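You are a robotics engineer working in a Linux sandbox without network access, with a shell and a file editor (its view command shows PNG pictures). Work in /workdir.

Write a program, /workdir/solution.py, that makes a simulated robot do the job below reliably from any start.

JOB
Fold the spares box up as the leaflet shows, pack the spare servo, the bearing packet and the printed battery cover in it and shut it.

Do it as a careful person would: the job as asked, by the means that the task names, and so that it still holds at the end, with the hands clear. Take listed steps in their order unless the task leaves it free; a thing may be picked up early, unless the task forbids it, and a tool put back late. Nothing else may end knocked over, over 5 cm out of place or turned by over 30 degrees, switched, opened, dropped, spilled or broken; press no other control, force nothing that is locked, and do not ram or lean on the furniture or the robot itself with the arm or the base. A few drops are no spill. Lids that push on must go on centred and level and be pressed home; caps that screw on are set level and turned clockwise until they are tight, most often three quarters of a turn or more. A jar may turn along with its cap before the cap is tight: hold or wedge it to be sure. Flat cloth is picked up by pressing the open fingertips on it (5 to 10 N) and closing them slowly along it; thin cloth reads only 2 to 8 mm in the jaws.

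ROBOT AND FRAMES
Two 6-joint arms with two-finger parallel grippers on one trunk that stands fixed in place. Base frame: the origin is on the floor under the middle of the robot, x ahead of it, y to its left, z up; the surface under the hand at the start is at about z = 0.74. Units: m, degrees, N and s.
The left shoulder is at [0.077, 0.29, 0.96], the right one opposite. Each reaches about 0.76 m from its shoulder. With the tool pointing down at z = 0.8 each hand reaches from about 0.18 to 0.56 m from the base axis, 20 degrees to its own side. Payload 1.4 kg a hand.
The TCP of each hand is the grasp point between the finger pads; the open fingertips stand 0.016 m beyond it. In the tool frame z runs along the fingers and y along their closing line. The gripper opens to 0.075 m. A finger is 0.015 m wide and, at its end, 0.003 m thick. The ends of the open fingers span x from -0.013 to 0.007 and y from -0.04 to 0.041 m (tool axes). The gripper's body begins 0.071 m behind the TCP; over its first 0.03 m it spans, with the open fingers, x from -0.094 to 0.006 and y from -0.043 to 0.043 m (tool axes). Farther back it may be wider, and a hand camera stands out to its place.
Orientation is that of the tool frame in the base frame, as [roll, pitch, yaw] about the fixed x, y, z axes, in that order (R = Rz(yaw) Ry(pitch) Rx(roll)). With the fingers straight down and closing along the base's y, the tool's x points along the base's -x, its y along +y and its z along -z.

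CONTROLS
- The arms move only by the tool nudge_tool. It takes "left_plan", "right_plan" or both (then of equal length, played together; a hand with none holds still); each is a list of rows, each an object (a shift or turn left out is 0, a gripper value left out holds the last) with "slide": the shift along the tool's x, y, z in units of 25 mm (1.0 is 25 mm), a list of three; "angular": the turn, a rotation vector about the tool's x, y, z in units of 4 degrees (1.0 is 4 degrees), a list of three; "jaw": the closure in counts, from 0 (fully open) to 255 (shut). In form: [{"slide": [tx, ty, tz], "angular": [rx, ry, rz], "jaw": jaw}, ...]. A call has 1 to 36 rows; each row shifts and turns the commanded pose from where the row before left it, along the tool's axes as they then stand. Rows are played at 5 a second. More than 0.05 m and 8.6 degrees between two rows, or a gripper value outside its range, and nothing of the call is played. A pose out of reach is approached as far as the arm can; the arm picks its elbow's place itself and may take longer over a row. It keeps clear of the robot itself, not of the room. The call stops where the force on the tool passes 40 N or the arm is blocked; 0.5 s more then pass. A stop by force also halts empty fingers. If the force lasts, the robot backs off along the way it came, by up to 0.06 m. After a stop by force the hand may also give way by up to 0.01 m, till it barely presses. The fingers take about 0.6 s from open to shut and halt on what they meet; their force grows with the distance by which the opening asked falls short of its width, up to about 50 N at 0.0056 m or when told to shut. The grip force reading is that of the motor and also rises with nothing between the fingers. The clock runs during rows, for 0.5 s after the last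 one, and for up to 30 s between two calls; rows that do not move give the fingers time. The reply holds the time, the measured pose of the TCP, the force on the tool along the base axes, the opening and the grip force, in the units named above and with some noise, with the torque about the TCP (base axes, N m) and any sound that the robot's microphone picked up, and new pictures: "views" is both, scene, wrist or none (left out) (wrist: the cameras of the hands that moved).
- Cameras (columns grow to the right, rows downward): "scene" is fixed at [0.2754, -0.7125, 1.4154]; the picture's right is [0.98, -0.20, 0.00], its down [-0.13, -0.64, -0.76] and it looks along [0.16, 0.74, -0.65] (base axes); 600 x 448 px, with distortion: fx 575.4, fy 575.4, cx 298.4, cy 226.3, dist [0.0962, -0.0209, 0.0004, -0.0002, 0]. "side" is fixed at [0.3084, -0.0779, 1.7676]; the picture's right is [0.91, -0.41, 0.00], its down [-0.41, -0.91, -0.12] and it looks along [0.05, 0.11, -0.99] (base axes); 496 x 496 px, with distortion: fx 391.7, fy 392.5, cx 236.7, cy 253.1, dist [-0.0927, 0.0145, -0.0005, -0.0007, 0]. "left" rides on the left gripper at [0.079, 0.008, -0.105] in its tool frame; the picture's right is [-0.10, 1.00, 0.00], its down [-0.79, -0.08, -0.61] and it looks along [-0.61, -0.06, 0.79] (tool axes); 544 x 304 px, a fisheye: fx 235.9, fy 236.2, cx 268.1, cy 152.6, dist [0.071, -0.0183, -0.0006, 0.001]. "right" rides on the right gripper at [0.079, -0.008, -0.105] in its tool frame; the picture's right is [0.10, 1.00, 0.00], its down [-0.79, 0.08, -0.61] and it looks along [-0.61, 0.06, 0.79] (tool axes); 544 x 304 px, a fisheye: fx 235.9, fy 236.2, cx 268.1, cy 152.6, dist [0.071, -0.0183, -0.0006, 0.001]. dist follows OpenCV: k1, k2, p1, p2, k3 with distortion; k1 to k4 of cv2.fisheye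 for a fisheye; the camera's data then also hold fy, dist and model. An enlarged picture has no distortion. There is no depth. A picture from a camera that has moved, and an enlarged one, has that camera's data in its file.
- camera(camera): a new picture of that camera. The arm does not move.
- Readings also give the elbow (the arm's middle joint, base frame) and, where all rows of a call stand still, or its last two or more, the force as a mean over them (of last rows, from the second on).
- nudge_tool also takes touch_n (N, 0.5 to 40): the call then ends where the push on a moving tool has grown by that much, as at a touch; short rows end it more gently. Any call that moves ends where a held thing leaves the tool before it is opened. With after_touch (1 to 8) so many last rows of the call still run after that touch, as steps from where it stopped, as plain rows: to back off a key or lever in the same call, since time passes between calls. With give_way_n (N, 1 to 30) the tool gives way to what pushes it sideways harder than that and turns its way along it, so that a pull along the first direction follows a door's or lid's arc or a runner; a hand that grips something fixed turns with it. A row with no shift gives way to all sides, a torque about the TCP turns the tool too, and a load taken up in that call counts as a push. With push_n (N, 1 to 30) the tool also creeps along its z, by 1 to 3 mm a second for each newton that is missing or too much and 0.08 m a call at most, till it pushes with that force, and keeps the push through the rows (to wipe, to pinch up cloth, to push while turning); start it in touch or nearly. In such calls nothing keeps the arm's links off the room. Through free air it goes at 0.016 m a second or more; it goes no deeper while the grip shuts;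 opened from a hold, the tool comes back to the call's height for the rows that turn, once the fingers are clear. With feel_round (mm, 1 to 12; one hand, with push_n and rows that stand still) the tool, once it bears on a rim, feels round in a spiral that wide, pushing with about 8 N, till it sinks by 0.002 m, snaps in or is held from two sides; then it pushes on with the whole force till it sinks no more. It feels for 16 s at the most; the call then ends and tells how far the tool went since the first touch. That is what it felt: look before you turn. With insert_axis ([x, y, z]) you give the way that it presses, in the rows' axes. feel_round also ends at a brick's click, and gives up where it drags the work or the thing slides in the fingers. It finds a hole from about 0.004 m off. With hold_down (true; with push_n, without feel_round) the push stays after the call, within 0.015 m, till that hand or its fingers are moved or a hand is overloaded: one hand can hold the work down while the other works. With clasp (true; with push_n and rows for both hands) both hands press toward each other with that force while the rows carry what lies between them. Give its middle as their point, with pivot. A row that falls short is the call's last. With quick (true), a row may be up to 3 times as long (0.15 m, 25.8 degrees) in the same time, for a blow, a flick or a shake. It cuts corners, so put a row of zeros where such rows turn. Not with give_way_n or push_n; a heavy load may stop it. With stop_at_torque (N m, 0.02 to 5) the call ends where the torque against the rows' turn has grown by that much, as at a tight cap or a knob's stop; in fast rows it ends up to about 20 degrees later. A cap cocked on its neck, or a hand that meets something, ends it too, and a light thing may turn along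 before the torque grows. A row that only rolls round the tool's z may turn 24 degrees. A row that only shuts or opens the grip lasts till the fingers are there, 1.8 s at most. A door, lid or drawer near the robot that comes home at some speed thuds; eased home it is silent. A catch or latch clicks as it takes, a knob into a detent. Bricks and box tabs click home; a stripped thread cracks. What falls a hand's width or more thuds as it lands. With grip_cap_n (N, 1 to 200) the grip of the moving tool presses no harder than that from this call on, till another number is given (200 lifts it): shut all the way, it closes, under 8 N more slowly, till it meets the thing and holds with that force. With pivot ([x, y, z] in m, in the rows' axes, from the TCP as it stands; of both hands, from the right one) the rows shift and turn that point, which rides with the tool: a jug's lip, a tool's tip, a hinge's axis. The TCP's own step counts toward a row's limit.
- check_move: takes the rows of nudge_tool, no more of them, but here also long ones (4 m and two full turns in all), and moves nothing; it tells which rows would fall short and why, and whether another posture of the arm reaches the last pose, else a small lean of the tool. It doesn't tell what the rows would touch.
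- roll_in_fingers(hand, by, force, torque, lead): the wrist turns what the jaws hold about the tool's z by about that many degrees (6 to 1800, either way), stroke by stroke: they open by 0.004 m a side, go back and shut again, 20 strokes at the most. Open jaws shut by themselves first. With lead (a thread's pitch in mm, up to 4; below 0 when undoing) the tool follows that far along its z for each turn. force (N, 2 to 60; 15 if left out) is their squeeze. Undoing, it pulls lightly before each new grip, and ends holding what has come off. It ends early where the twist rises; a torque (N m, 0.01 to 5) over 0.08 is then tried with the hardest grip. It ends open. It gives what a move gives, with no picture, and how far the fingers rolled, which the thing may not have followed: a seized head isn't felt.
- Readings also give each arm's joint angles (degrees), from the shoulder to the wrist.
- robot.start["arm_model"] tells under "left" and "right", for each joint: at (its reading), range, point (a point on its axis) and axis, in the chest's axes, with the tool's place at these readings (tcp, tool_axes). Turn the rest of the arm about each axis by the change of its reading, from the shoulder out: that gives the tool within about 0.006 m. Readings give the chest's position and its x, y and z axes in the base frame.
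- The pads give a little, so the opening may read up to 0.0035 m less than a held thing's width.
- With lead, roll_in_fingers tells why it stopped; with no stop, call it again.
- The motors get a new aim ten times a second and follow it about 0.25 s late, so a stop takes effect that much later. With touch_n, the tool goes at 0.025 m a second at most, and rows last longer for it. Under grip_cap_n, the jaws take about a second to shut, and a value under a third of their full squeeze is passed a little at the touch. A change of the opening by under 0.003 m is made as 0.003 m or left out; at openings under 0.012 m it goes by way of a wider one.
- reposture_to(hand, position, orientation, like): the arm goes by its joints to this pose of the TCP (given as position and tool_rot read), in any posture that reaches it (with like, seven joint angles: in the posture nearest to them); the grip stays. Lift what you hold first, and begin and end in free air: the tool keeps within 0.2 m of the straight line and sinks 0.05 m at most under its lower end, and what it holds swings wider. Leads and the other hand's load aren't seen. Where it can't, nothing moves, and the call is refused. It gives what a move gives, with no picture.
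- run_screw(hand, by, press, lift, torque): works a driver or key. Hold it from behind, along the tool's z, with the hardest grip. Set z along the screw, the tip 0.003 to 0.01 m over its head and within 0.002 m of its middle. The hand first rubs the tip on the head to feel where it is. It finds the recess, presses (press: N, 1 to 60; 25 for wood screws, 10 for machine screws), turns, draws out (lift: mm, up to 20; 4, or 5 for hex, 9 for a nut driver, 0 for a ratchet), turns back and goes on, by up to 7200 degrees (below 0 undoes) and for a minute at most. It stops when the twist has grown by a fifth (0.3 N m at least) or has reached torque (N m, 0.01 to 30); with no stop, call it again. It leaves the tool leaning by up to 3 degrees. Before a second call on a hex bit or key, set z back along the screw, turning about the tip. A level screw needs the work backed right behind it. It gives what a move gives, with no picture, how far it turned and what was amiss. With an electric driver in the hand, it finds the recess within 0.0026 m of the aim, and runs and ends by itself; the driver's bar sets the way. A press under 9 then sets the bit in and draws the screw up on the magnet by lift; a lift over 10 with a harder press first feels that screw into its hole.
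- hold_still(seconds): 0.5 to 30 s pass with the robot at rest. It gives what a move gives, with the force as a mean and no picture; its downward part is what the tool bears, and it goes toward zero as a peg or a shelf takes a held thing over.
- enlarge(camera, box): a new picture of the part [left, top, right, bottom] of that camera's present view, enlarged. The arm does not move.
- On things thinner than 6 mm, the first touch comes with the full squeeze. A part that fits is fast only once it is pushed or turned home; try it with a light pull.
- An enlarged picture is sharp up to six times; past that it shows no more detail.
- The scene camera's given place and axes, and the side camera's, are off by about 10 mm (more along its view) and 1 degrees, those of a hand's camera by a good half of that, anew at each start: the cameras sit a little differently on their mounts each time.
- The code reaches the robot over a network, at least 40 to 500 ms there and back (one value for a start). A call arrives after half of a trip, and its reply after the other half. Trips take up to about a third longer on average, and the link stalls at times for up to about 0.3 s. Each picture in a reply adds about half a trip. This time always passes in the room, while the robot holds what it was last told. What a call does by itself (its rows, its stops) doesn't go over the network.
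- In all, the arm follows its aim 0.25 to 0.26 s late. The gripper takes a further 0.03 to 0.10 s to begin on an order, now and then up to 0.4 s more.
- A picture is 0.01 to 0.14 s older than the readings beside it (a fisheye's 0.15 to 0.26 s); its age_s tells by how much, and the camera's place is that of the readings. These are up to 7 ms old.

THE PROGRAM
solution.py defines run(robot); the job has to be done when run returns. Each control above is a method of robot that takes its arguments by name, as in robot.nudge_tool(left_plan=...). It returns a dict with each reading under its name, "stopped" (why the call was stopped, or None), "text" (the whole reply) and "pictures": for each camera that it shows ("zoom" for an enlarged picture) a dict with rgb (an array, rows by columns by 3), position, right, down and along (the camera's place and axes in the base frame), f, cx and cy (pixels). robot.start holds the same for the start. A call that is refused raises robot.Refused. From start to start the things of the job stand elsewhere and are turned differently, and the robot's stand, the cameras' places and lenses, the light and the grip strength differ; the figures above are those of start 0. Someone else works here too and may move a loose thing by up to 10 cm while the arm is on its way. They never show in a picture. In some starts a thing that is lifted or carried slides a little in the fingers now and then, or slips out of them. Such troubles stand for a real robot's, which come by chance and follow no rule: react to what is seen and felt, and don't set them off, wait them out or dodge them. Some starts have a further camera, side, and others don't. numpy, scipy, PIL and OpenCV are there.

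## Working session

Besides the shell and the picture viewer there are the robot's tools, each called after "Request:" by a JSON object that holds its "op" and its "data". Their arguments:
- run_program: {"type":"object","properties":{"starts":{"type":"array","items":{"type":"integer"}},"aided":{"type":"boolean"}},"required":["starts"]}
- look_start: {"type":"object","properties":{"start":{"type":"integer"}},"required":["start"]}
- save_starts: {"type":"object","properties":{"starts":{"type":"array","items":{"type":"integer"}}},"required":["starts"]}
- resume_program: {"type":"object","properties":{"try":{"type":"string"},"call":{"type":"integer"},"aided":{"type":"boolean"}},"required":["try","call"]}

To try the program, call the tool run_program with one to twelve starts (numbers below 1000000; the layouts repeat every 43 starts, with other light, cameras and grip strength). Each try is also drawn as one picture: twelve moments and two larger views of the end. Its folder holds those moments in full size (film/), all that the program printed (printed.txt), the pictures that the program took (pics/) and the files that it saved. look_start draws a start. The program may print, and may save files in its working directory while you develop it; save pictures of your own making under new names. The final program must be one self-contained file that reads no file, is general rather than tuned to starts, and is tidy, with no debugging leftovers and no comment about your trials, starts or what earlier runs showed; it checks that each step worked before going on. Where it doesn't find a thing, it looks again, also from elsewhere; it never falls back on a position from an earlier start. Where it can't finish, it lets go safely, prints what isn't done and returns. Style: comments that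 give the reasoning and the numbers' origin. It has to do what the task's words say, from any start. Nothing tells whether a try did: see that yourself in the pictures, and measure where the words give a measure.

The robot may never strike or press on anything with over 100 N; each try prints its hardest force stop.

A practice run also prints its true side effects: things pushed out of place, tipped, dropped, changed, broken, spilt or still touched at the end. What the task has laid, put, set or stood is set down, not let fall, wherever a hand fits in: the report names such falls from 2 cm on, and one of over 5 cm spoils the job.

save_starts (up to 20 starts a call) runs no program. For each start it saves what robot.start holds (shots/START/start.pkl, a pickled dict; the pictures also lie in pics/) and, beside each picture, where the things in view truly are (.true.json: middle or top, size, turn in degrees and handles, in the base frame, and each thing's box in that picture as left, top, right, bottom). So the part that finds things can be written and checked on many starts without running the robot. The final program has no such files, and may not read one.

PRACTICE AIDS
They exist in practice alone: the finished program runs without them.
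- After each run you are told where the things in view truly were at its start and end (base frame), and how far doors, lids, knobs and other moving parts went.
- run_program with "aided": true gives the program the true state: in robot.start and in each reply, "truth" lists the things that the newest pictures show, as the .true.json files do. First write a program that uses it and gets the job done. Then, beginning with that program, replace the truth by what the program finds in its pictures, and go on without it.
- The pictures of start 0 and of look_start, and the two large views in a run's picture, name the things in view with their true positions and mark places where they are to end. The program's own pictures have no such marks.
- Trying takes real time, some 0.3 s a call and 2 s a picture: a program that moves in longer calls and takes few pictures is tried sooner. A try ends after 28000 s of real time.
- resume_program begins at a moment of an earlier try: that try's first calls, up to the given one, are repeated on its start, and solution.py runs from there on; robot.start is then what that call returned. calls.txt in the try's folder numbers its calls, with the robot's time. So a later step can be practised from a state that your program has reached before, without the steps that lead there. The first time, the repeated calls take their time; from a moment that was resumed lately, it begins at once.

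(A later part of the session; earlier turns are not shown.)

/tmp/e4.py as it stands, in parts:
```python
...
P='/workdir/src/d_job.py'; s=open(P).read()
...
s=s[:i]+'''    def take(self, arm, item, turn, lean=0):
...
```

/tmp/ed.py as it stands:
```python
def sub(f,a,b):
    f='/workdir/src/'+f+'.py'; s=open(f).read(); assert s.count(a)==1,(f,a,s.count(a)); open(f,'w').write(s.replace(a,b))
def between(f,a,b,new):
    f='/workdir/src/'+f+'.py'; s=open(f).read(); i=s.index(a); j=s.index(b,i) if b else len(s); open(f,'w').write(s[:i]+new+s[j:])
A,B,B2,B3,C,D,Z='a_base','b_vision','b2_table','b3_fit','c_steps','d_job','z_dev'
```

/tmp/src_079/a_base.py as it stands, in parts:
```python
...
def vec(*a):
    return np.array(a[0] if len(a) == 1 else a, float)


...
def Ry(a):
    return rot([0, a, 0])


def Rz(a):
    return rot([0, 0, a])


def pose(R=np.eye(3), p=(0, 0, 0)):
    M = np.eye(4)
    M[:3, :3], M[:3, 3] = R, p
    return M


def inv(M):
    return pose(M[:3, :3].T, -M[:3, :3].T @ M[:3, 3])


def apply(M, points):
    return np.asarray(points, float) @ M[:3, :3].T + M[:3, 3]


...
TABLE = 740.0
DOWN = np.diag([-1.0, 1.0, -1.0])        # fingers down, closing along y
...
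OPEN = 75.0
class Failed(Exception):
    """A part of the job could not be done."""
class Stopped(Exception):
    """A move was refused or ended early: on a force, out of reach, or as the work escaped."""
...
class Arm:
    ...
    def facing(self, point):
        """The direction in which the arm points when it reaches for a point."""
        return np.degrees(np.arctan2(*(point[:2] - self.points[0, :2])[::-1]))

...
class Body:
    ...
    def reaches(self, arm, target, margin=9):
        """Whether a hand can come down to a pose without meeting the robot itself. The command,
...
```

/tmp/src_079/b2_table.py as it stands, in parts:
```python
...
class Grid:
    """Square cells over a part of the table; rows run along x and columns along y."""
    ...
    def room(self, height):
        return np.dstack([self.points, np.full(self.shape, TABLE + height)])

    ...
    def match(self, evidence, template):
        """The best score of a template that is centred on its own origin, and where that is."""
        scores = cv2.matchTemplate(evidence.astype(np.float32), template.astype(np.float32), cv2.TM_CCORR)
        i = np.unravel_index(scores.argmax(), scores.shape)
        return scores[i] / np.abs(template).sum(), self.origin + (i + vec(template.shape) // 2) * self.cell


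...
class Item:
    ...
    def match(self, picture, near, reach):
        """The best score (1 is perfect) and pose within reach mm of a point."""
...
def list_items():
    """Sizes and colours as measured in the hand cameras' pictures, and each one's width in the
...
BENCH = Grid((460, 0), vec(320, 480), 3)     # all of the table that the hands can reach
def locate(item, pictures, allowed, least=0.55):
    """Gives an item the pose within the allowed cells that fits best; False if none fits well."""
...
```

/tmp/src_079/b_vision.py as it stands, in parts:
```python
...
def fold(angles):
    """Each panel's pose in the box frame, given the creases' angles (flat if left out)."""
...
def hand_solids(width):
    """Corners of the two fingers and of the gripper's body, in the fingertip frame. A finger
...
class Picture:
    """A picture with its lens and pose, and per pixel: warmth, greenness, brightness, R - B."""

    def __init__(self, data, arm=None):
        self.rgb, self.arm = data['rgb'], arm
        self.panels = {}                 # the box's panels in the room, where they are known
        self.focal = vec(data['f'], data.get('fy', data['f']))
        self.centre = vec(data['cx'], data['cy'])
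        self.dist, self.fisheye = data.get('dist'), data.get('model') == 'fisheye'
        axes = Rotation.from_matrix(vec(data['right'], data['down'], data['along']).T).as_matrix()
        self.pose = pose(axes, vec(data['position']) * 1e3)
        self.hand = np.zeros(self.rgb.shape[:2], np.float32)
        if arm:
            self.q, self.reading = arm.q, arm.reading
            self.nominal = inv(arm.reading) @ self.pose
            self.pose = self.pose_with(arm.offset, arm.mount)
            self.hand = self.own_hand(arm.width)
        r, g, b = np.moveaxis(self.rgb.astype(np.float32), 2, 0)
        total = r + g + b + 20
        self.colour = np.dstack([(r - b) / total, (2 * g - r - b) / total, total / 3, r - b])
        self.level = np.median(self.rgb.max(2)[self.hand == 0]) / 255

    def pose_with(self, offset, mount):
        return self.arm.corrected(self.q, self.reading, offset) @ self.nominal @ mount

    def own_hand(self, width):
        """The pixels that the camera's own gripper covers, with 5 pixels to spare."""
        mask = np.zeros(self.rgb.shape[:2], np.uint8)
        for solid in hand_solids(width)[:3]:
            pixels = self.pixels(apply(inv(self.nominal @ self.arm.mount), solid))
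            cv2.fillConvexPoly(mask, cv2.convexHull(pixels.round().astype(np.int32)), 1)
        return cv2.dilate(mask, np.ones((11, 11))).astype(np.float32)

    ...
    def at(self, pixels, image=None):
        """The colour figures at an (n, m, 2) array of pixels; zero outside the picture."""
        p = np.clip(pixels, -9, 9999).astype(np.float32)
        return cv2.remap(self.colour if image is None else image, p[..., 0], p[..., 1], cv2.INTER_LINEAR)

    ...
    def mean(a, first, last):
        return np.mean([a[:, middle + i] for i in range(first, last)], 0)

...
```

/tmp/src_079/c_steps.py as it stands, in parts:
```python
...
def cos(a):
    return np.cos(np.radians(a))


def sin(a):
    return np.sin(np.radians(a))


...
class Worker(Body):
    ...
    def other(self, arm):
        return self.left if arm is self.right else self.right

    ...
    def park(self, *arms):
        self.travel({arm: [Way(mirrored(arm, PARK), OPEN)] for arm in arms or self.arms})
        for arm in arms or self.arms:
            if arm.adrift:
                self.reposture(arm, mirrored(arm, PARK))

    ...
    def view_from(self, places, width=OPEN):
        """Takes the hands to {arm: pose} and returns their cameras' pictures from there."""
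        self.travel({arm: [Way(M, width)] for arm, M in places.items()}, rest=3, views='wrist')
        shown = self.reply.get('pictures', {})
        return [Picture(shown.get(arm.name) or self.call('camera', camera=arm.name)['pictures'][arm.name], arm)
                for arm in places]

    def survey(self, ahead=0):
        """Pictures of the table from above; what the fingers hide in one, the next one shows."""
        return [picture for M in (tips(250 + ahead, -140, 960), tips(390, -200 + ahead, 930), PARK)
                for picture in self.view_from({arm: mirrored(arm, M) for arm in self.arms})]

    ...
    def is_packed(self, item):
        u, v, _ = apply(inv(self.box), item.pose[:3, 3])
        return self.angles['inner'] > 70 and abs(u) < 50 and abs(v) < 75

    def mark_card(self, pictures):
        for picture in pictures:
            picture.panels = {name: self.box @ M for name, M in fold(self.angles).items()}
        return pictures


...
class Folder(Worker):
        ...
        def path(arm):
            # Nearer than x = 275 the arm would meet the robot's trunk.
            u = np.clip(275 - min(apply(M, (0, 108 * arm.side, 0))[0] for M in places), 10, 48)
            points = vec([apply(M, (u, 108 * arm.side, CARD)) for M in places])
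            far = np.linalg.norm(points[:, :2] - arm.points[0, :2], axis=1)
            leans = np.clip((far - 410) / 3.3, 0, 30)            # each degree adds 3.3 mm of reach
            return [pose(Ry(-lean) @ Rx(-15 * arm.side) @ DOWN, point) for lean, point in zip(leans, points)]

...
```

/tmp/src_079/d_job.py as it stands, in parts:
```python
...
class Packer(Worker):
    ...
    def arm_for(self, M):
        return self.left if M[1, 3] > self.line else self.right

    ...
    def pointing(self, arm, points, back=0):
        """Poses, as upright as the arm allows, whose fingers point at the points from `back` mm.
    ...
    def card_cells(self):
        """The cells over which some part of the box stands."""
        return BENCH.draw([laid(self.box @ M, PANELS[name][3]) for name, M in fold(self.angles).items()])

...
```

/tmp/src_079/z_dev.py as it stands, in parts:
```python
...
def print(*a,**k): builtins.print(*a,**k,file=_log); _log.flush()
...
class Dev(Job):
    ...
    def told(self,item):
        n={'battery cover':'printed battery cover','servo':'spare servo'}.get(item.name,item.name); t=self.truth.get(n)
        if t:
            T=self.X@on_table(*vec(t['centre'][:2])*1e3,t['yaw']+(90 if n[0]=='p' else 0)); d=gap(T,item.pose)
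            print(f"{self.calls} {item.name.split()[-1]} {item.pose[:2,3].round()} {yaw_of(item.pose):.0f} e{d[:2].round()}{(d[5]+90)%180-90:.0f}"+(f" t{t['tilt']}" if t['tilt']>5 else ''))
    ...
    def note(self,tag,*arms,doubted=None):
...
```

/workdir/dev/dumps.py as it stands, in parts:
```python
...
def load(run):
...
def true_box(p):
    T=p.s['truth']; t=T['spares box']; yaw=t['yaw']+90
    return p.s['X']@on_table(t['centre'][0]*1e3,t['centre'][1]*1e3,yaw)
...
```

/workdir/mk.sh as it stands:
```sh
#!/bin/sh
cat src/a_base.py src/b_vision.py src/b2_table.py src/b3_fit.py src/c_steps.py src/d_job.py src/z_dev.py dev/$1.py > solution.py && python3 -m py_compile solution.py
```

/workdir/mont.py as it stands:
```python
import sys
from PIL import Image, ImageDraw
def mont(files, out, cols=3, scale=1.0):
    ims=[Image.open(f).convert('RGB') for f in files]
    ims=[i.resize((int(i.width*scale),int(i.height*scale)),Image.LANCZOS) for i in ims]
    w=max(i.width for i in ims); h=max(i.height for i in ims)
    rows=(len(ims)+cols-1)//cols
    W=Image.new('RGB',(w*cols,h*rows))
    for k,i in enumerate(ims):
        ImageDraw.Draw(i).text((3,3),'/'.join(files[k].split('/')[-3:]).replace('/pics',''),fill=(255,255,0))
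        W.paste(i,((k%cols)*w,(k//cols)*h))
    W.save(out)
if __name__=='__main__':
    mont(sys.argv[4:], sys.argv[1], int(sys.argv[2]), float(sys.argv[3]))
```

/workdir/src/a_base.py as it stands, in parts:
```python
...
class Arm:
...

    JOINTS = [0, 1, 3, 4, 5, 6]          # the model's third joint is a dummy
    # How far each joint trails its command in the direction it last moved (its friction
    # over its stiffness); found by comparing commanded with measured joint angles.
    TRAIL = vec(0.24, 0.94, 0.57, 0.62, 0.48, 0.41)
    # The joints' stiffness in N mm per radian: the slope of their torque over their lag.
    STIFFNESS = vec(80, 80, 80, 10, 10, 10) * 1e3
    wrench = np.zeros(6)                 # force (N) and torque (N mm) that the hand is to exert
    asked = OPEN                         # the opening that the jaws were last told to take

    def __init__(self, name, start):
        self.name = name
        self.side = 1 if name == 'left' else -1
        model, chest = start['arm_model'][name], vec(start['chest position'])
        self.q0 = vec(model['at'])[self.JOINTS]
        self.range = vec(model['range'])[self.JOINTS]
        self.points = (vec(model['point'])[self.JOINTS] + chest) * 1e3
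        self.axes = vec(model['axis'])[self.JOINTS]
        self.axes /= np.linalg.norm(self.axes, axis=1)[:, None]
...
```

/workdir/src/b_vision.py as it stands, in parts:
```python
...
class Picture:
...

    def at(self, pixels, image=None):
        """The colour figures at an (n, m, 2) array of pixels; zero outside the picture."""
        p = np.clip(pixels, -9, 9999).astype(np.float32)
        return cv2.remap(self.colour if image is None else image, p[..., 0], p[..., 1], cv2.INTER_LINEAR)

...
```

```bash
cd /workdir && cat > /tmp/wb3.py <<'EOF'
import sys,glob,json; sys.path.insert(0,'/workdir/dev')
from dumps import *
def stats(rgb):
    g=rgb.astype(np.float32); grey=g.mean(2)
    f=np.r_[g[205:250,160:200].reshape(-1,3),g[205:250,350:390].reshape(-1,3)].mean(0)
    hp=grey-cv2.GaussianBlur(grey,(0,0),1.5); sm=cv2.GaussianBlur(grey,(0,0),2); flat=(np.hypot(*np.gradient(sm))<0.5)&(sm>70)&(sm<200)
    noise=1.48*np.median(np.abs(hp[flat]))/np.median(sm[flat])*100
    w=(g[...,0]-g[...,2])/(g.sum(2)+20); wn=1.48*np.median(np.abs((w-cv2.GaussianBlur(w,(0,0),2))[flat]))*100
    a=np.abs(np.gradient(cv2.GaussianBlur(grey,(0,0),0.5),axis=1))[150:200,200:345]; b=np.abs(np.gradient(cv2.GaussianBlur(grey,(0,0),4),axis=1))[150:200,200:345]
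    sharp=np.median(a.max(1)/b.max(1))
    return f[1],f[0]/f[1],f[2]/f[1],np.median(grey[20:180,100:440]),noise,wn,sharp,(g.max(2)>253).mean()*100
out={}
for kind,pat in (('shot','/workdir/shots/1???/pics/000_%s.png'),('run','/workdir/runs/07[6-9]_*/pics/000_%s.png')):
    R={}
    for c in ('left','right'):
        for f in glob.glob(pat%c): R[f.split('/')[3].split('start')[-1]+c[0]]=stats(np.array(Image.open(f).convert('RGB')))
    K=list(R);A=vec(list(R.values())); print(kind,len(K))
    for i,n in enumerate('finger r/g b/g level noise wnoise sharp clip'.split()):
        o=np.argsort(A[:,i]); print(' ',n.ljust(7),'med %.2f'%np.median(A[:,i]),'low',*[f'{K[j]}:{A[j,i]:.2f}' for j in o[:5]],'| high',*[f'{K[j]}:{A[j,i]:.2f}' for j in o[::-1][:5]])
EOF
python3 /tmp/wb3.py
```

```text
shot 160
  finger  med 43.53 low 1092l:21.90 1146l:24.95 1148l:25.03 1009l:26.12 1045l:26.38 | high 1076r:82.84 1035r:80.16 1038r:75.64 1044r:72.52 1044l:72.17
  r/g     med 1.04 low 1084r:0.81 1051r:0.90 1093l:0.94 1043r:0.95 1007l:0.95 | high 1148l:1.22 1014l:1.17 1036l:1.16 1040r:1.14 1144r:1.14
  b/g     med 0.96 low 1092l:0.85 1013l:0.86 1037r:0.86 1148l:0.86 1040l:0.88 | high 1084r:1.12 1051r:1.07 1005l:1.05 1007l:1.05 1007r:1.04
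  level   med 104.67 low 1146l:37.67 1009l:41.67 1092l:46.00 1088l:47.67 1013l:48.33 | high 1076l:169.00 1076r:141.00 1051l:140.33 1141l:139.67 1035r:138.67
  noise   med 1.14 low 1132l:0.57 1092l:0.59 1047l:0.62 1140r:0.63 1137l:0.64 | high 1082r:2.30 1015r:2.26 1138r:2.25 1014r:2.23 1014l:2.08
  wnoise  med 0.29 low 1132l:0.16 1016l:0.16 1047l:0.17 1006l:0.17 1035r:0.18 | high 1138r:0.56 1015r:0.56 1014r:0.54 1082r:0.54 1014l:0.52
  sharp   med 4.15 low 1138r:1.36 1006r:2.52 1014r:2.65 1012l:2.72 1049r:2.78 | high 1081l:7.00 1033l:6.90 1015l:6.51 1046l:5.95 1141l:5.93
  clip    med 0.02 low 1140l:0.00 1009l:0.00 1046l:0.00 1142l:0.00 1087l:0.00 | high 1076l:3.65 1076r:2.45 1004r:1.96 1143l:1.69 1141l:1.67
run 90
  finger  med 44.37 low 615l:26.48 320l:27.03 192l:28.53 20l:28.66 26l:30.09 | high 2r:67.16 30l:66.80 10r:65.72 106r:65.11 10l:64.17
  r/g     med 1.03 low 136l:0.93 44l:0.95 432r:0.95 23l:0.95 60l:0.96 | high 528l:1.46 20r:1.13 27r:1.13 288r:1.12 59r:1.10
  b/g     med 0.96 low 528l:0.79 20l:0.86 192l:0.87 20r:0.88 615l:0.89 | high 25r:1.05 23l:1.04 60l:1.04 44l:1.03 59l:1.03
  level   med 105.17 low 192l:44.67 615l:46.33 26l:51.00 20l:53.33 56l:57.67 | high 5l:142.00 27l:140.00 238l:138.67 46l:138.33 528l:138.00
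  noise   med 1.25 low 5r:0.57 26l:0.59 368l:0.61 136l:0.62 15l:0.63 | high 320r:2.12 19r:2.10 288r:2.09 49l:2.07 320l:2.02
  wnoise  med 0.31 low 136l:0.16 15l:0.17 7l:0.17 5r:0.17 20l:0.18 | high 288r:0.54 49l:0.52 320r:0.50 19r:0.50 54l:0.49
  sharp   med 4.05 low 15r:2.69 9r:2.84 615r:2.85 12r:3.16 30l:3.17 | high 25l:6.71 43l:6.38 9l:6.16 106l:5.99 368l:5.93
  clip    med 0.02 low 192l:0.00 49l:0.00 288l:0.00 19l:0.00 2l:0.00 | high 528l:5.77 106r:2.08 396l:1.88 238l:1.87 7l:1.73
```

```bash
cd /workdir && python3 mont.py /tmp/a.png 3 1 shots/1138/pics/000_right.png shots/1084/pics/000_right.png shots/1076/pics/000_left.png shots/1148/pics/000_left.png shots/1051/pics/000_right.png shots/1006/pics/000_right.png
```

```text
(no output)
```

View /tmp/a.png

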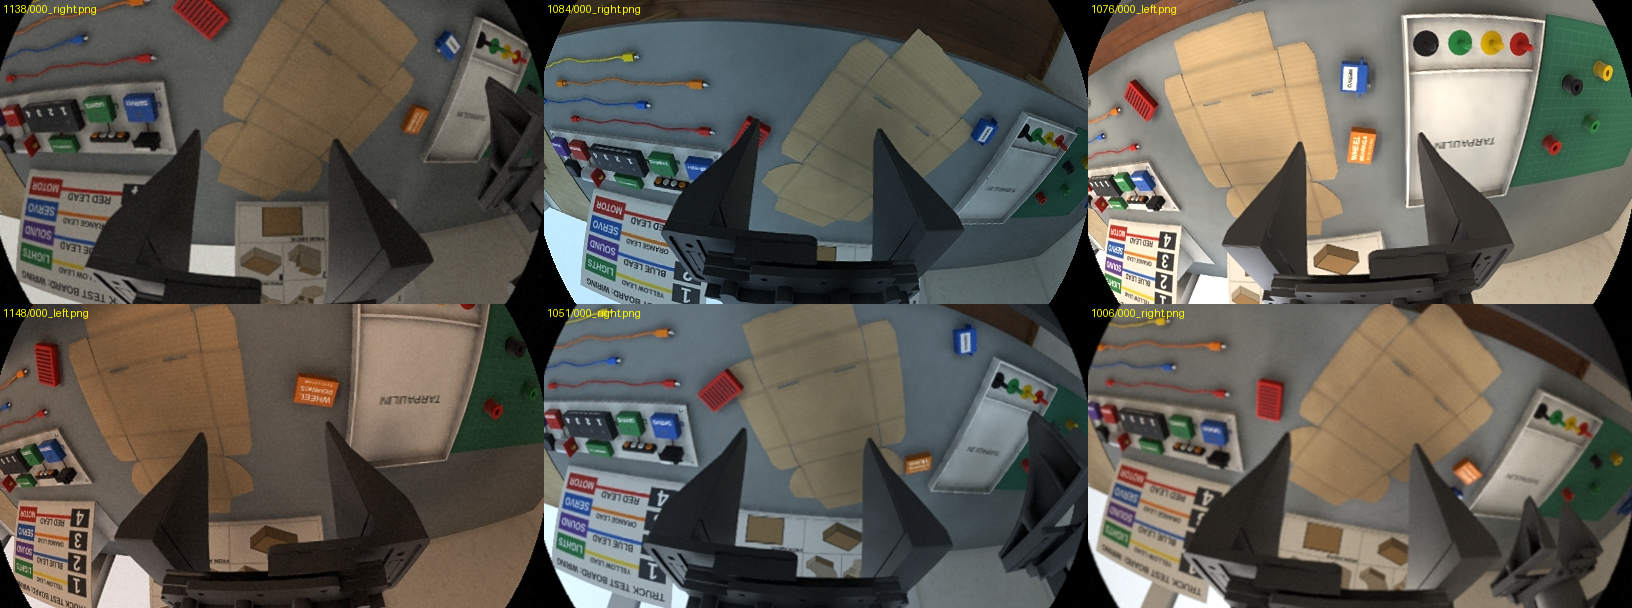

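```bash
cd /tmp && cat > e80.py <<'EOF'
from ed import *
sub(A,"""    asked = OPEN                         # the opening that the jaws were last told to take
""","""    asked = OPEN                         # the opening that the jaws were last told to take
    gains = None                         # its camera's white balance
""")
sub(B,"""    \"\"\"A picture with its lens and pose, and per pixel: warmth, greenness, brightness, R - B.\"\"\"

    def __init__(self, data, arm=None):
        self.rgb, self.arm = data['rgb'], arm
""","""    \"\"\"A hand camera's picture with its lens and pose, and for each pixel: warmth, greenness,
    brightness and red less blue.\"\"\"

    def __init__(self, data, arm):
        self.arm, self.q, self.reading = arm, arm.q, arm.reading
""")
between(B,"        self.dist, self.fisheye = data.get","        total = r + g + b + 20","""        self.dist = data['dist']
        axes = Rotation.from_matrix(vec(data['right'], data['down'], data['along']).T).as_matrix()
        self.nominal = inv(arm.reading) @ pose(axes, vec(data['position']) * 1e3)
        self.pose = self.pose_with(arm.offset, arm.mount)
        self.hand = self.own_hand(arm.width, data['rgb'].shape[:2])
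        if arm.gains is None:
            arm.gains = self.white_balance(data['rgb'])
        self.rgb = np.minimum(data['rgb'] * arm.gains, 255).astype(np.float32)
        r, g, b = np.moveaxis(self.rgb, 2, 0)
""")
EOF
cat /tmp/ed.py; python3 e80.py; sed -n '/^class Picture/,/^def cardness/p' /workdir/src/b_vision.py | head -50; grep -n "Picture(" /workdir/src/*.py; python3 - <<'EOF'
import json,glob
print({(json.load(open(f)).get('model'),len(json.load(open(f)).get('dist',[])),json.load(open(f)).get('fy') is None) for c in ('left','right') for f in glob.glob(f'/workdir/shots/*/pics/000_{c}.json')})
EOF
```

```text
def sub(f,a,b):
    f='/workdir/src/'+f+'.py'; s=open(f).read(); assert s.count(a)==1,(f,a,s.count(a)); open(f,'w').write(s.replace(a,b))
def between(f,a,b,new):
    f='/workdir/src/'+f+'.py'; s=open(f).read(); i=s.index(a); j=s.index(b,i) if b else len(s); open(f,'w').write(s[:i]+new+s[j:])
A,B,B2,B3,C,D,Z='a_base','b_vision','b2_table','b3_fit','c_steps','d_job','z_dev'
class Picture:
    """A hand camera's picture with its lens and pose, and for each pixel: warmth, greenness,
    brightness and red less blue."""

    def __init__(self, data, arm):
        self.arm, self.q, self.reading = arm, arm.q, arm.reading
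        self.panels = {}                 # the box's panels in the room, where they are known
        self.focal = vec(data['f'], data.get('fy', data['f']))
        self.centre = vec(data['cx'], data['cy'])
        self.dist = data['dist']
        axes = Rotation.from_matrix(vec(data['right'], data['down'], data['along']).T).as_matrix()
        self.nominal = inv(arm.reading) @ pose(axes, vec(data['position']) * 1e3)
        self.pose = self.pose_with(arm.offset, arm.mount)
        self.hand = self.own_hand(arm.width, data['rgb'].shape[:2])
        if arm.gains is None:
            arm.gains = self.white_balance(data['rgb'])
        self.rgb = np.minimum(data['rgb'] * arm.gains, 255).astype(np.float32)
        r, g, b = np.moveaxis(self.rgb, 2, 0)
        total = r + g + b + 20
        self.colour = np.dstack([(r - b) / total, (2 * g - r - b) / total, total / 3, r - b])
        self.level = np.median(self.rgb.max(2)[self.hand == 0]) / 255

    def pose_with(self, offset, mount):
        return self.arm.corrected(self.q, self.reading, offset) @ self.nominal @ mount

    def own_hand(self, width):
        """The pixels that the camera's own gripper covers, with 5 pixels to spare."""
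        mask = np.zeros(self.rgb.shape[:2], np.uint8)
        for solid in hand_solids(width)[:3]:
            pixels = self.pixels(apply(inv(self.nominal @ self.arm.mount), solid))
            cv2.fillConvexPoly(mask, cv2.convexHull(pixels.round().astype(np.int32)), 1)
        return cv2.dilate(mask, np.ones((11, 11))).astype(np.float32)

    def bend(self, a):
        """The lens's radial law, of the angle (fisheye) or its tangent."""
        d, a2 = self.dist, np.minimum(a * a, 2.2)
        if d is None:
            return a
        if self.fisheye:
            return a * (1 + a2 * (d[0] + a2 * (d[1] + a2 * (d[2] + a2 * d[3]))))
        return a * (1 + a2 * (d[0] + a2 * (d[1] + a2 * d[4])))

    def pixels(self, X):
        """Pixels of points given in the camera's frame."""
        r = np.maximum(np.hypot(X[..., 0], X[..., 1]), 1e-9)
        a = np.arctan2(r, X[..., 2]) if self.fisheye else r / np.maximum(X[..., 2], 1e-3)
        return X[..., :2] * (self.bend(a) / r)[..., None] * self.focal + self.centre

    def rays(self, pixels):
        """Unit rays, in the camera's frame, through pixels."""
/workdir/src/c_steps.py:103:        return [Picture(shown.get(arm.name) or self.call('camera', camera=arm.name)['pictures'][arm.name], arm)
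/workdir/src/z_dev.py:74:        c=Picture(self.cams[cam]); u,v=c.pixels(apply(inv(c.pose),apply(self.box,where))); H,W=c.rgb.shape[:2]; hv=half*H/W
{('fisheye', 4, False)}
```

```bash
cd /tmp && cat > e81.py <<'EOF'
from ed import *
between(B,"    def own_hand(self, width):","    def at(self, pixels, image=None):",'''    def own_hand(self, width, shape):
        """The pixels that the camera's own gripper covers, with 5 pixels to spare."""
        mask = np.zeros(shape, np.uint8)
        for solid in hand_solids(width):
            pixels = self.pixels(apply(inv(self.nominal @ self.arm.mount), solid))
            cv2.fillConvexPoly(mask, cv2.convexHull(pixels.round().astype(np.int32)), 1)
        return cv2.dilate(mask, np.ones((11, 11))).astype(np.float32)

    def white_balance(self, rgb):
        """Gains that undo a camera's colour cast, read off its dark grey fingers. On average
        they show red, green and blue as 1.04 : 1 : 0.95; dark things overstate a cast by a fifth."""
        inner = cv2.erode(self.hand, np.ones((25, 25)))[:-45] > 0
        grey = rgb[:-45][inner].astype(float)
        grey = grey[grey.sum(1) <= np.percentile(grey.sum(1), 85)].mean(0)
        return (vec(1.04, 1, 0.95) * grey[1] / grey) ** 0.8

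    def bend(self, angle):
        """The fisheye's law: a ray's distance from the picture's centre, in focal lengths."""
        d, a2 = self.dist, np.minimum(angle * angle, 2.2)
        return angle * (1 + a2 * (d[0] + a2 * (d[1] + a2 * (d[2] + a2 * d[3]))))

    def pixels(self, X):
        """Pixels of points given in the camera's frame."""
        r = np.maximum(np.hypot(X[..., 0], X[..., 1]), 1e-9)
        return X[..., :2] * (self.bend(np.arctan2(r, X[..., 2])) / r)[..., None] * self.focal + self.centre

    def rays(self, pixels):
        """Unit rays, in the camera's frame, through pixels."""
        xy = (pixels - self.centre) / self.focal
        r = np.maximum(np.linalg.norm(xy, axis=-1), 1e-9)
        a = r
        for _ in range(5):
            a = a * r / self.bend(a)
        return np.concatenate([xy * (np.sin(a) / r)[..., None], np.cos(a)[..., None]], -1)

''')
sub(B,"vec(data['f'], data.get('fy', data['f']))","vec(data['f'], data['fy'])")
EOF
python3 e81.py
cat > /tmp/wb4.py <<'EOF'
import sys,glob; sys.path.insert(0,'/workdir/dev')
from dumps import *
N={'battery cover':'printed battery cover','servo':'spare servo','bearing packet':'bearing packet'}
R=[];CC=[]
for f in sorted(glob.glob('/workdir/runs/07[89]_start*/dump.pkl')):
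    run=f.split('/')[3]; P,arms=load(run); G={n:a.gains for n,a in arms.items()}
    for n,a in arms.items():
        p=[p for p in P[:6] if p.arm is a][0]; pts=apply(true_box(P[20]),Grid((40,0),vec(180,70),6).room(2)-(0,0,TABLE))
        pix=p.pixels(apply(inv(p.pose),pts)); c=np.median(p.at(pix,p.rgb)[p.at(pix,1-p.hand)>0.99],0); CC.append(c[[0,2]]/c[1])
    for p in P[24:]:
        s=p.s
        for it in list_items():
            t=s['truth'].get(N[it.name])
            if not t or N[it.name] not in s['fresh']: continue
            c=apply(s['X'],vec(t['centre'])*1e3)
            if np.linalg.norm(p.pose[:3,3]-c)>275 or p.s['width']<60: continue
            res=[]
            for g in (np.ones(3),G[p.arm.name]):
                a=p.arm; a.gains=g; a.q,a.reading,a.width=s['q'],s['reading'],s['width']; q=Picture(s['data'],a); q.panels={n:s['box']@M for n,M in fold(s['angles']).items()}
                sc,M=it.match(q,c[:2],12); res+=[sc,np.linalg.norm(M[:2,3]-c[:2])]
            R.append((run,s['call'],it.name,*res))
CC=vec(CC); np.set_printoptions(precision=3); print(CC.mean(0),CC.std(0),CC.min(0),CC.max(0))
for n in N:
    A=vec([r[3:] for r in R if r[2]==n]); print(n,len(A),np.percentile(A[:,[0,2]],(2,10,50),0).T,np.percentile(A[:,[1,3]],(50,90),0).T)
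for r in R:
    if abs(r[3]-r[5])>0.08 and max(r[3],r[5])>0.45: print(*r[:3],np.round(r[3:],2))
EOF
python3 /tmp/wb4.py
```

```text
[1.195 0.737] [0.017 0.01 ] [1.165 0.712] [1.252 0.759]
battery cover 105 [[0.734 0.766 0.869]
 [0.73  0.763 0.866]] [[2.8   5.099]
 [2.828 5.414]]
servo 193 [[0.    0.    0.738]
 [0.    0.    0.743]] [[ 3.774 22.069]
 [ 3.774 22.069]]
bearing packet 153 [[0.123 0.51  0.923]
 [0.123 0.51  0.934]] [[2.154 5.571]
 [2.154 5.215]]
079_start528 41 servo [0.62 4.66 0.79 3.77]
079_start528 53 servo [0.62 3.42 0.8  3.69]
079_start528 56 servo [0.6  6.66 0.79 5.77]
079_start528 69 servo [0.52 4.25 0.7  2.33]
079_start528 75 servo [0.52 4.25 0.72 3.05]
079_start528 81 servo [0.51 4.33 0.71 3.22]
079_start528 87 servo [0.53 3.77 0.71 2.83]
```

```bash
cd /tmp && cat > e82.py <<'EOF'
from ed import *
between(D,"    def pointing(self, arm, points, back=0):","    def card_cells(self):",'''    def pointing(self, arm, points, back=0):
        """Poses, as upright as the arm allows, whose fingers point at the points from `back` mm.
        A steep hand near the table is rolled, or its camera would touch down first. Close to the
        stand only a hand that is square to it fits, and only one that leans out sees past it."""
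        tilts = (-15,) * bool(back and points[0][0] < 235) + (0, 15, -15, 28, -28, 38, 48, 56)
        for margin, tilt, yaw in product((9, 0), tilts, (arm.facing(points[0]), 0)):
            R = Rz(yaw) @ Ry(-tilt) @ Rz(90 * arm.side * (tilt > 30 and not back)) @ DOWN
            poses = [pose(R, point - R[:, 2] * back) for point in points]
            if all(self.reaches(arm, M, margin) for M in poses):
                return poses
        raise Stopped('out of reach')

    def find(self, item):
        """Looks at an item from close by, and all over the table where it is not seen there.
        Returns the arm that is to handle it."""
        seen = False
        for ahead in (0, 50, -30):
            arm = self.arm_for(item.pose)
            self.park(self.other(arm))
            pictures = self.view_from({arm: self.pointing(arm, [item.pose[:3, 3]], 125)[0]})
            near = self.table & (np.linalg.norm(BENCH.points - item.pose[:2, 3], axis=2) < 150)
            close = locate(item, self.mark_card(pictures), near, 0.5)
            if close and (arm is self.arm_for(item.pose) or self.is_packed(item)):
                self.told(item)
                return arm
            seen |= close or locate(item, self.mark_card(self.survey(ahead)), self.table)
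        if not seen:
            raise Failed(f'the {item.name} was not found')
        self.note('NOTE seen from afar only')
        self.park()
        return self.arm_for(item.pose)

''')
EOF
python3 e82.py; cd /workdir && ./mk.sh x17 && cp -r src /tmp/src_080
```

```text
(no output)
```

Request:
{"op": "run_program", "data": {"starts": [136,528,1084,1076,1148,1138,1051,1146,1092,1009,1036,1017], "aided": true}}

```text
start 136: the program ran to its end; ended at 1105 s after 489 calls; force stops 0; side effects: none; picture: runs/084_start136/film.png
truly, at the start (base frame, m): spares box middle [0.383, 0.081, 0.741], turned -87.0 degrees; spare servo middle [0.199, 0.134, 0.751], turned 96.0 degrees; spares box inside top [0.384, 0.081, 0.742], turned -87.0 degrees; bearing packet middle [0.326, 0.212, 0.751], turned 7.0 degrees; printed battery cover middle [0.272, -0.228, 0.749], turned -99.0 degrees; spares box left side middle [0.378, 0.194, 0.741], turned to -0.0 degrees (shut 90.0, open 0.0); spares box right front ear middle [0.299, -0.035, 0.741], turned to -0.0 degrees (shut 90.0, open 0.0); spares box left front ear middle [0.289, 0.19, 0.741], turned to 0.0 degrees (shut 90.0, open 0.0); spares box right side middle [0.388, -0.032, 0.741], turned to -0.0 degrees (shut 90.0, open 0.0); spares box left back ear middle [0.466, 0.198, 0.741], turned to 0.0 degrees (shut 90.0, open 0.0); spares box front wall middle [0.294, 0.077, 0.741], turned to 0.0 degrees (shut 90.0, open 0.0); spares box wall top middle [0.264, 0.076, 0.741], turned to -0.0 degrees (shut 90.0, open 0.0); white tray middle [0.365, 0.355, 0.758], turned -90.0 degrees; spares box right back ear middle [0.476, -0.027, 0.741], turned to -0.0 degrees (shut 90.0, open 0.0);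 spares box inner wall middle [0.235, 0.075, 0.741], turned to -0.0 degrees (shut 90.0, open 0.0); spares box back wall middle [0.472, 0.085, 0.741], turned to -0.0 degrees (shut 90.0, open 0.0)
truly, at the end (base frame, m): spares box middle [0.378, 0.009, 0.741], turned -89.0 degrees; spare servo middle [0.385, 0.057, 0.752], turned 175.0 degrees; spares box inside top [0.379, 0.009, 0.742], turned -89.0 degrees; bearing packet middle [0.377, 0.011, 0.751], turned -180.0 degrees; printed battery cover middle [0.382, -0.038, 0.751], turned -90.0 degrees; red plug middle [0.335, -0.312, 0.746], turned -90.0 degrees; orange plug middle [0.245, -0.312, 0.746], turned -90.0 degrees; white tray middle [0.365, 0.355, 0.758], turned -90.0 degrees; blue plug middle [0.29, -0.432, 0.746], turned -90.0 degrees; spares box left side middle [0.377, 0.094, 0.768], turned to 91.2 degrees (shut 90.0, open 0.0); yellow plug middle [0.2, -0.432, 0.746], turned -90.0 degrees; spares box left lid wing middle [0.38, 0.09, 0.772], turned to 94.7 degrees (shut 90.0, open 0.0); spares box right side middle [0.379, -0.077, 0.768], turned to 90.4 degrees (shut 90.0, open 0.0); spares box right lid wing middle [0.382, -0.072, 0.772], turned to 93.3 degrees (shut 90.0, open 0.0); spares box left front ear middle [0.317, 0.064, 0.767], turned to 89.6 degrees (shut 90.0, open 0.0); spares box right front ear middle [0.319, -0.048, 0.768], turned to 89.6 degrees (shut 90.0, open 0.0)
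truly, parts that move: spares box left side turns from 90 (shut) to 0 (open) degrees: -0 at the start, -0 to 162.9 on the way, 91.2 at the end; spares box right front ear turns from 90 (shut) to 0 (open) degrees: -0 at the start, -72.6 to 163.1 on the way, 89.6 at the end; spares box left front ear turns from 90 (shut) to 0 (open) degrees: 0 at the start, -72 to 164 on the way, 89.6 at the end; spares box right side turns from 90 (shut) to 0 (open) degrees: -0 at the start, -0 to 163.1 on the way, 90.4 at the end; spares box left back ear turns from 90 (shut) to 0 (open) degrees: 0 at the start, -74.6 to 172 on the way, 89.6 at the end; spares box front wall turns from 90 (shut) to 0 (open) degrees: 0 at the start, -0.4 to 90.4 on the way, 89.5 at the end; spares box wall top turns from 90 (shut) to 0 (open) degrees: -0 at the start, -0.4 to 99.6 on the way, 87.7 at the end; spares box right back ear turns from 90 (shut) to 0 (open) degrees: -0 at the start, -76.3 to 172.1 on the way, 89.5 at the end

start 528: the program ran to its end; ended at 1050 s after 402 calls; force stops 0; side effects: none; picture: runs/084_start528/film.png
truly, at the start (base frame, m): spares box middle [0.367, 0.016, 0.741], turned -73.0 degrees; spare servo middle [0.38, 0.191, 0.75], turned 155.0 degrees; spares box inside top [0.368, 0.016, 0.742], turned -73.0 degrees; bearing packet middle [0.488, 0.204, 0.75], turned -39.0 degrees; printed battery cover middle [0.426, -0.181, 0.749], turned 80.0 degrees; spares box right front ear middle [0.315, -0.118, 0.741], turned to -0.0 degrees (shut 90.0, open 0.0); spares box left side middle [0.334, 0.124, 0.741], turned to 0.0 degrees (shut 90.0, open 0.0); spares box left back ear middle [0.418, 0.15, 0.741], turned to 0.0 degrees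 (shut 90.0, open 0.0); spares box right side middle [0.4, -0.092, 0.741], turned to -0.0 degrees (shut 90.0, open 0.0); spares box front wall middle [0.281, -0.01, 0.741], turned to -0.0 degrees (shut 90.0, open 0.0); spares box wall top middle [0.253, -0.019, 0.741], turned to -0.0 degrees (shut 90.0, open 0.0); spares box left front ear middle [0.249, 0.098, 0.741], turned to -0.0 degrees (shut 90.0, open 0.0); spares box inner wall middle [0.226, -0.027, 0.741], turned to -0.0 degrees (shut 90.0, open 0.0); spares box left lid wing middle [0.507, 0.166, 0.741], turned to -0.0 degrees (shut 90.0, open 0.0); spares box back wall middle [0.452, 0.042, 0.741], turned to -0.0 degrees (shut 90.0, open 0.0); spares box right back ear middle [0.485, -0.066, 0.741], turned to 0.0 degrees (shut 90.0, open 0.0)
truly, at the end (base frame, m): spares box middle [0.385, 0.02, 0.741], turned -90.0 degrees; spare servo middle [0.387, 0.065, 0.752], turned 179.0 degrees; spares box inside top [0.386, 0.02, 0.742], turned -90.0 degrees; bearing packet middle [0.39, 0.022, 0.751], turned 0.0 degrees; printed battery cover middle [0.388, -0.028, 0.751], turned 89.0 degrees; red plug middle [0.335, -0.312, 0.746], turned -90.0 degrees; orange plug middle [0.245, -0.312, 0.746], turned -90.0 degrees; white tray middle [0.365, 0.355, 0.758], turned -90.0 degrees; blue plug middle [0.29, -0.432, 0.746], turned -90.0 degrees; spares box left side middle [0.384, 0.105, 0.768], turned to 91.1 degrees (shut 90.0, open 0.0); spares box left lid wing middle [0.387, 0.1, 0.773], turned to 95.1 degrees (shut 90.0, open 0.0); spares box right side middle [0.385, -0.066, 0.768], turned to 91.3 degrees (shut 90.0, open 0.0); spares box left front ear middle [0.324, 0.075, 0.767], turned to 89.6 degrees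 (shut 90.0, open 0.0); spares box right lid wing middle [0.388, -0.061, 0.773], turned to 95.1 degrees (shut 90.0, open 0.0); yellow plug middle [0.2, -0.432, 0.746], turned -90.0 degrees; spares box right front ear middle [0.325, -0.037, 0.767], turned to 89.6 degrees (shut 90.0, open 0.0)
truly, parts that move: spares box right front ear turns from 90 (shut) to 0 (open) degrees: -0 at the start, -72 to 161.8 on the way, 89.6 at the end; spares box left side turns from 90 (shut) to 0 (open) degrees: 0 at the start, 0 to 163.5 on the way, 91.1 at the end; spares box left back ear turns from 90 (shut) to 0 (open) degrees: 0 at the start, -76.5 to 172.1 on the way, 90.2 at the end; spares box right side turns from 90 (shut) to 0 (open) degrees: -0 at the start, -0 to 162.9 on the way, 91.3 at the end; spares box front wall turns from 90 (shut) to 0 (open) degrees: -0 at the start, -0 to 90.5 on the way, 89.5 at the end; spares box wall top turns from 90 (shut) to 0 (open) degrees: -0 at the start, -0 to 93.2 on the way, 86.8 at the end; spares box left front ear turns from 90 (shut) to 0 (open) degrees: -0 at the start, -72.4 to 163.1 on the way, 89.6 at the end; spares box inner wall turns from 90 (shut) to 0 (open) degrees: -0 at the start, -0 to 108.8 on the way, 92.4 at the end

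start 1084: the program ran to its end; ended at 1107 s after 486 calls; force stops 0; side effects: none; picture: runs/084_start1084/film.png
truly, at the start (base frame, m): spares box middle [0.466, 0.041, 0.741], turned -115.0 degrees; spare servo middle [0.406, 0.229, 0.751], turned -3.0 degrees; spares box inside top [0.467, 0.041, 0.742], turned -115.0 degrees; bearing packet middle [0.695, 0.123, 0.749], turned -173.0 degrees; printed battery cover middle [0.487, -0.18, 0.749], turned 62.0 degrees; spares box right front ear middle [0.338, -0.023, 0.741], turned to -0.0 degrees (shut 90.0, open 0.0); spares box right side middle [0.418, -0.061, 0.741], turned to -0.0 degrees (shut 90.0, open 0.0); spares box front wall middle [0.385, 0.079, 0.741], turned to -0.0 degrees (shut 90.0, open 0.0); spares box right back ear middle [0.499, -0.098, 0.741], turned to 0.0 degrees (shut 90.0, open 0.0); spares box wall top middle [0.359, 0.091, 0.741], turned to -0.0 degrees (shut 90.0, open 0.0); orange plug middle [0.395, -0.262, 0.746], turned -90.0 degrees; spares box inner wall middle [0.332, 0.104, 0.741], turned to -0.0 degrees (shut 90.0, open 0.0); red plug middle [0.485, -0.262, 0.746], turned -90.0 degrees; spares box left front ear middle [0.433, 0.181, 0.741], turned to -0.0 degrees (shut 90.0, open 0.0); spares box back wall middle [0.547, 0.004, 0.741], turned to -0.0 degrees (shut 90.0, open 0.0); spares box right lid wing middle [0.584, -0.127, 0.741], turned to 0.0 degrees (shut 90.0, open 0.0)
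truly, at the end (base frame, m): spares box middle [0.374, 0.022, 0.741], turned -89.0 degrees; spare servo middle [0.374, 0.068, 0.752], turned -3.0 degrees; spares box inside top [0.376, 0.022, 0.742], turned -89.0 degrees; bearing packet middle [0.378, 0.023, 0.751], turned -179.0 degrees; printed battery cover middle [0.376, -0.021, 0.751], turned 92.0 degrees; orange plug middle [0.395, -0.262, 0.746], turned -90.0 degrees; yellow plug middle [0.35, -0.382, 0.746], turned -90.0 degrees; spares box left side middle [0.373, 0.107, 0.768], turned to 91.3 degrees (shut 90.0, open 0.0); spares box left lid wing middle [0.375, 0.103, 0.775], turned to 94.9 degrees (shut 90.0, open 0.0); spares box left front ear middle [0.314, 0.077, 0.767], turned to 89.6 degrees (shut 90.0, open 0.0); blue plug middle [0.44, -0.382, 0.746], turned -90.0 degrees; red plug middle [0.485, -0.262, 0.746], turned -90.0 degrees; spares box right side middle [0.376, -0.064, 0.768], turned to 89.6 degrees (shut 90.0, open 0.0); spares box right lid wing middle [0.378, -0.059, 0.775], turned to 94.6 degrees (shut 90.0, open 0.0); spares box right front ear middle [0.315, -0.036, 0.768], turned to 89.6 degrees (shut 90.0, open 0.0); spares box wall top middle [0.314, 0.021, 0.795], turned to 87.1 degrees (shut 90.0, open 0.0)
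truly, parts that move: spares box right front ear turns from 90 (shut) to 0 (open) degrees: -0 at the start, -71.9 to 163.5 on the way, 89.6 at the end; spares box right side turns from 90 (shut) to 0 (open) degrees: -0 at the start, -0 to 163 on the way, 89.6 at the end; spares box front wall turns from 90 (shut) to 0 (open) degrees: -0 at the start, -0.3 to 90.5 on the way, 89.5 at the end; spares box right back ear turns from 90 (shut) to 0 (open) degrees: 0 at the start, -74.5 to 172.1 on the way, 89.5 at the end; spares box wall top turns from 90 (shut) to 0 (open) degrees: -0 at the start, -0 to 99.8 on the way, 87.1 at the end; spares box inner wall turns from 90 (shut) to 0 (open) degrees: -0 at the start, -0 to 107.8 on the way, 92.1 at the end; spares box left front ear turns from 90 (shut) to 0 (open) degrees: -0 at the start, -72.5 to 162.5 on the way, 89.6 at the end; spares box back wall turns from 90 (shut) to 0 (open) degrees: -0 at the start, -1.8 to 90.4 on the way, 87.8 at the end

start 1076: the program ran to its end; ended at 1086 s after 494 calls; force stops 0; side effects: none; picture: runs/084_start1076/film.png
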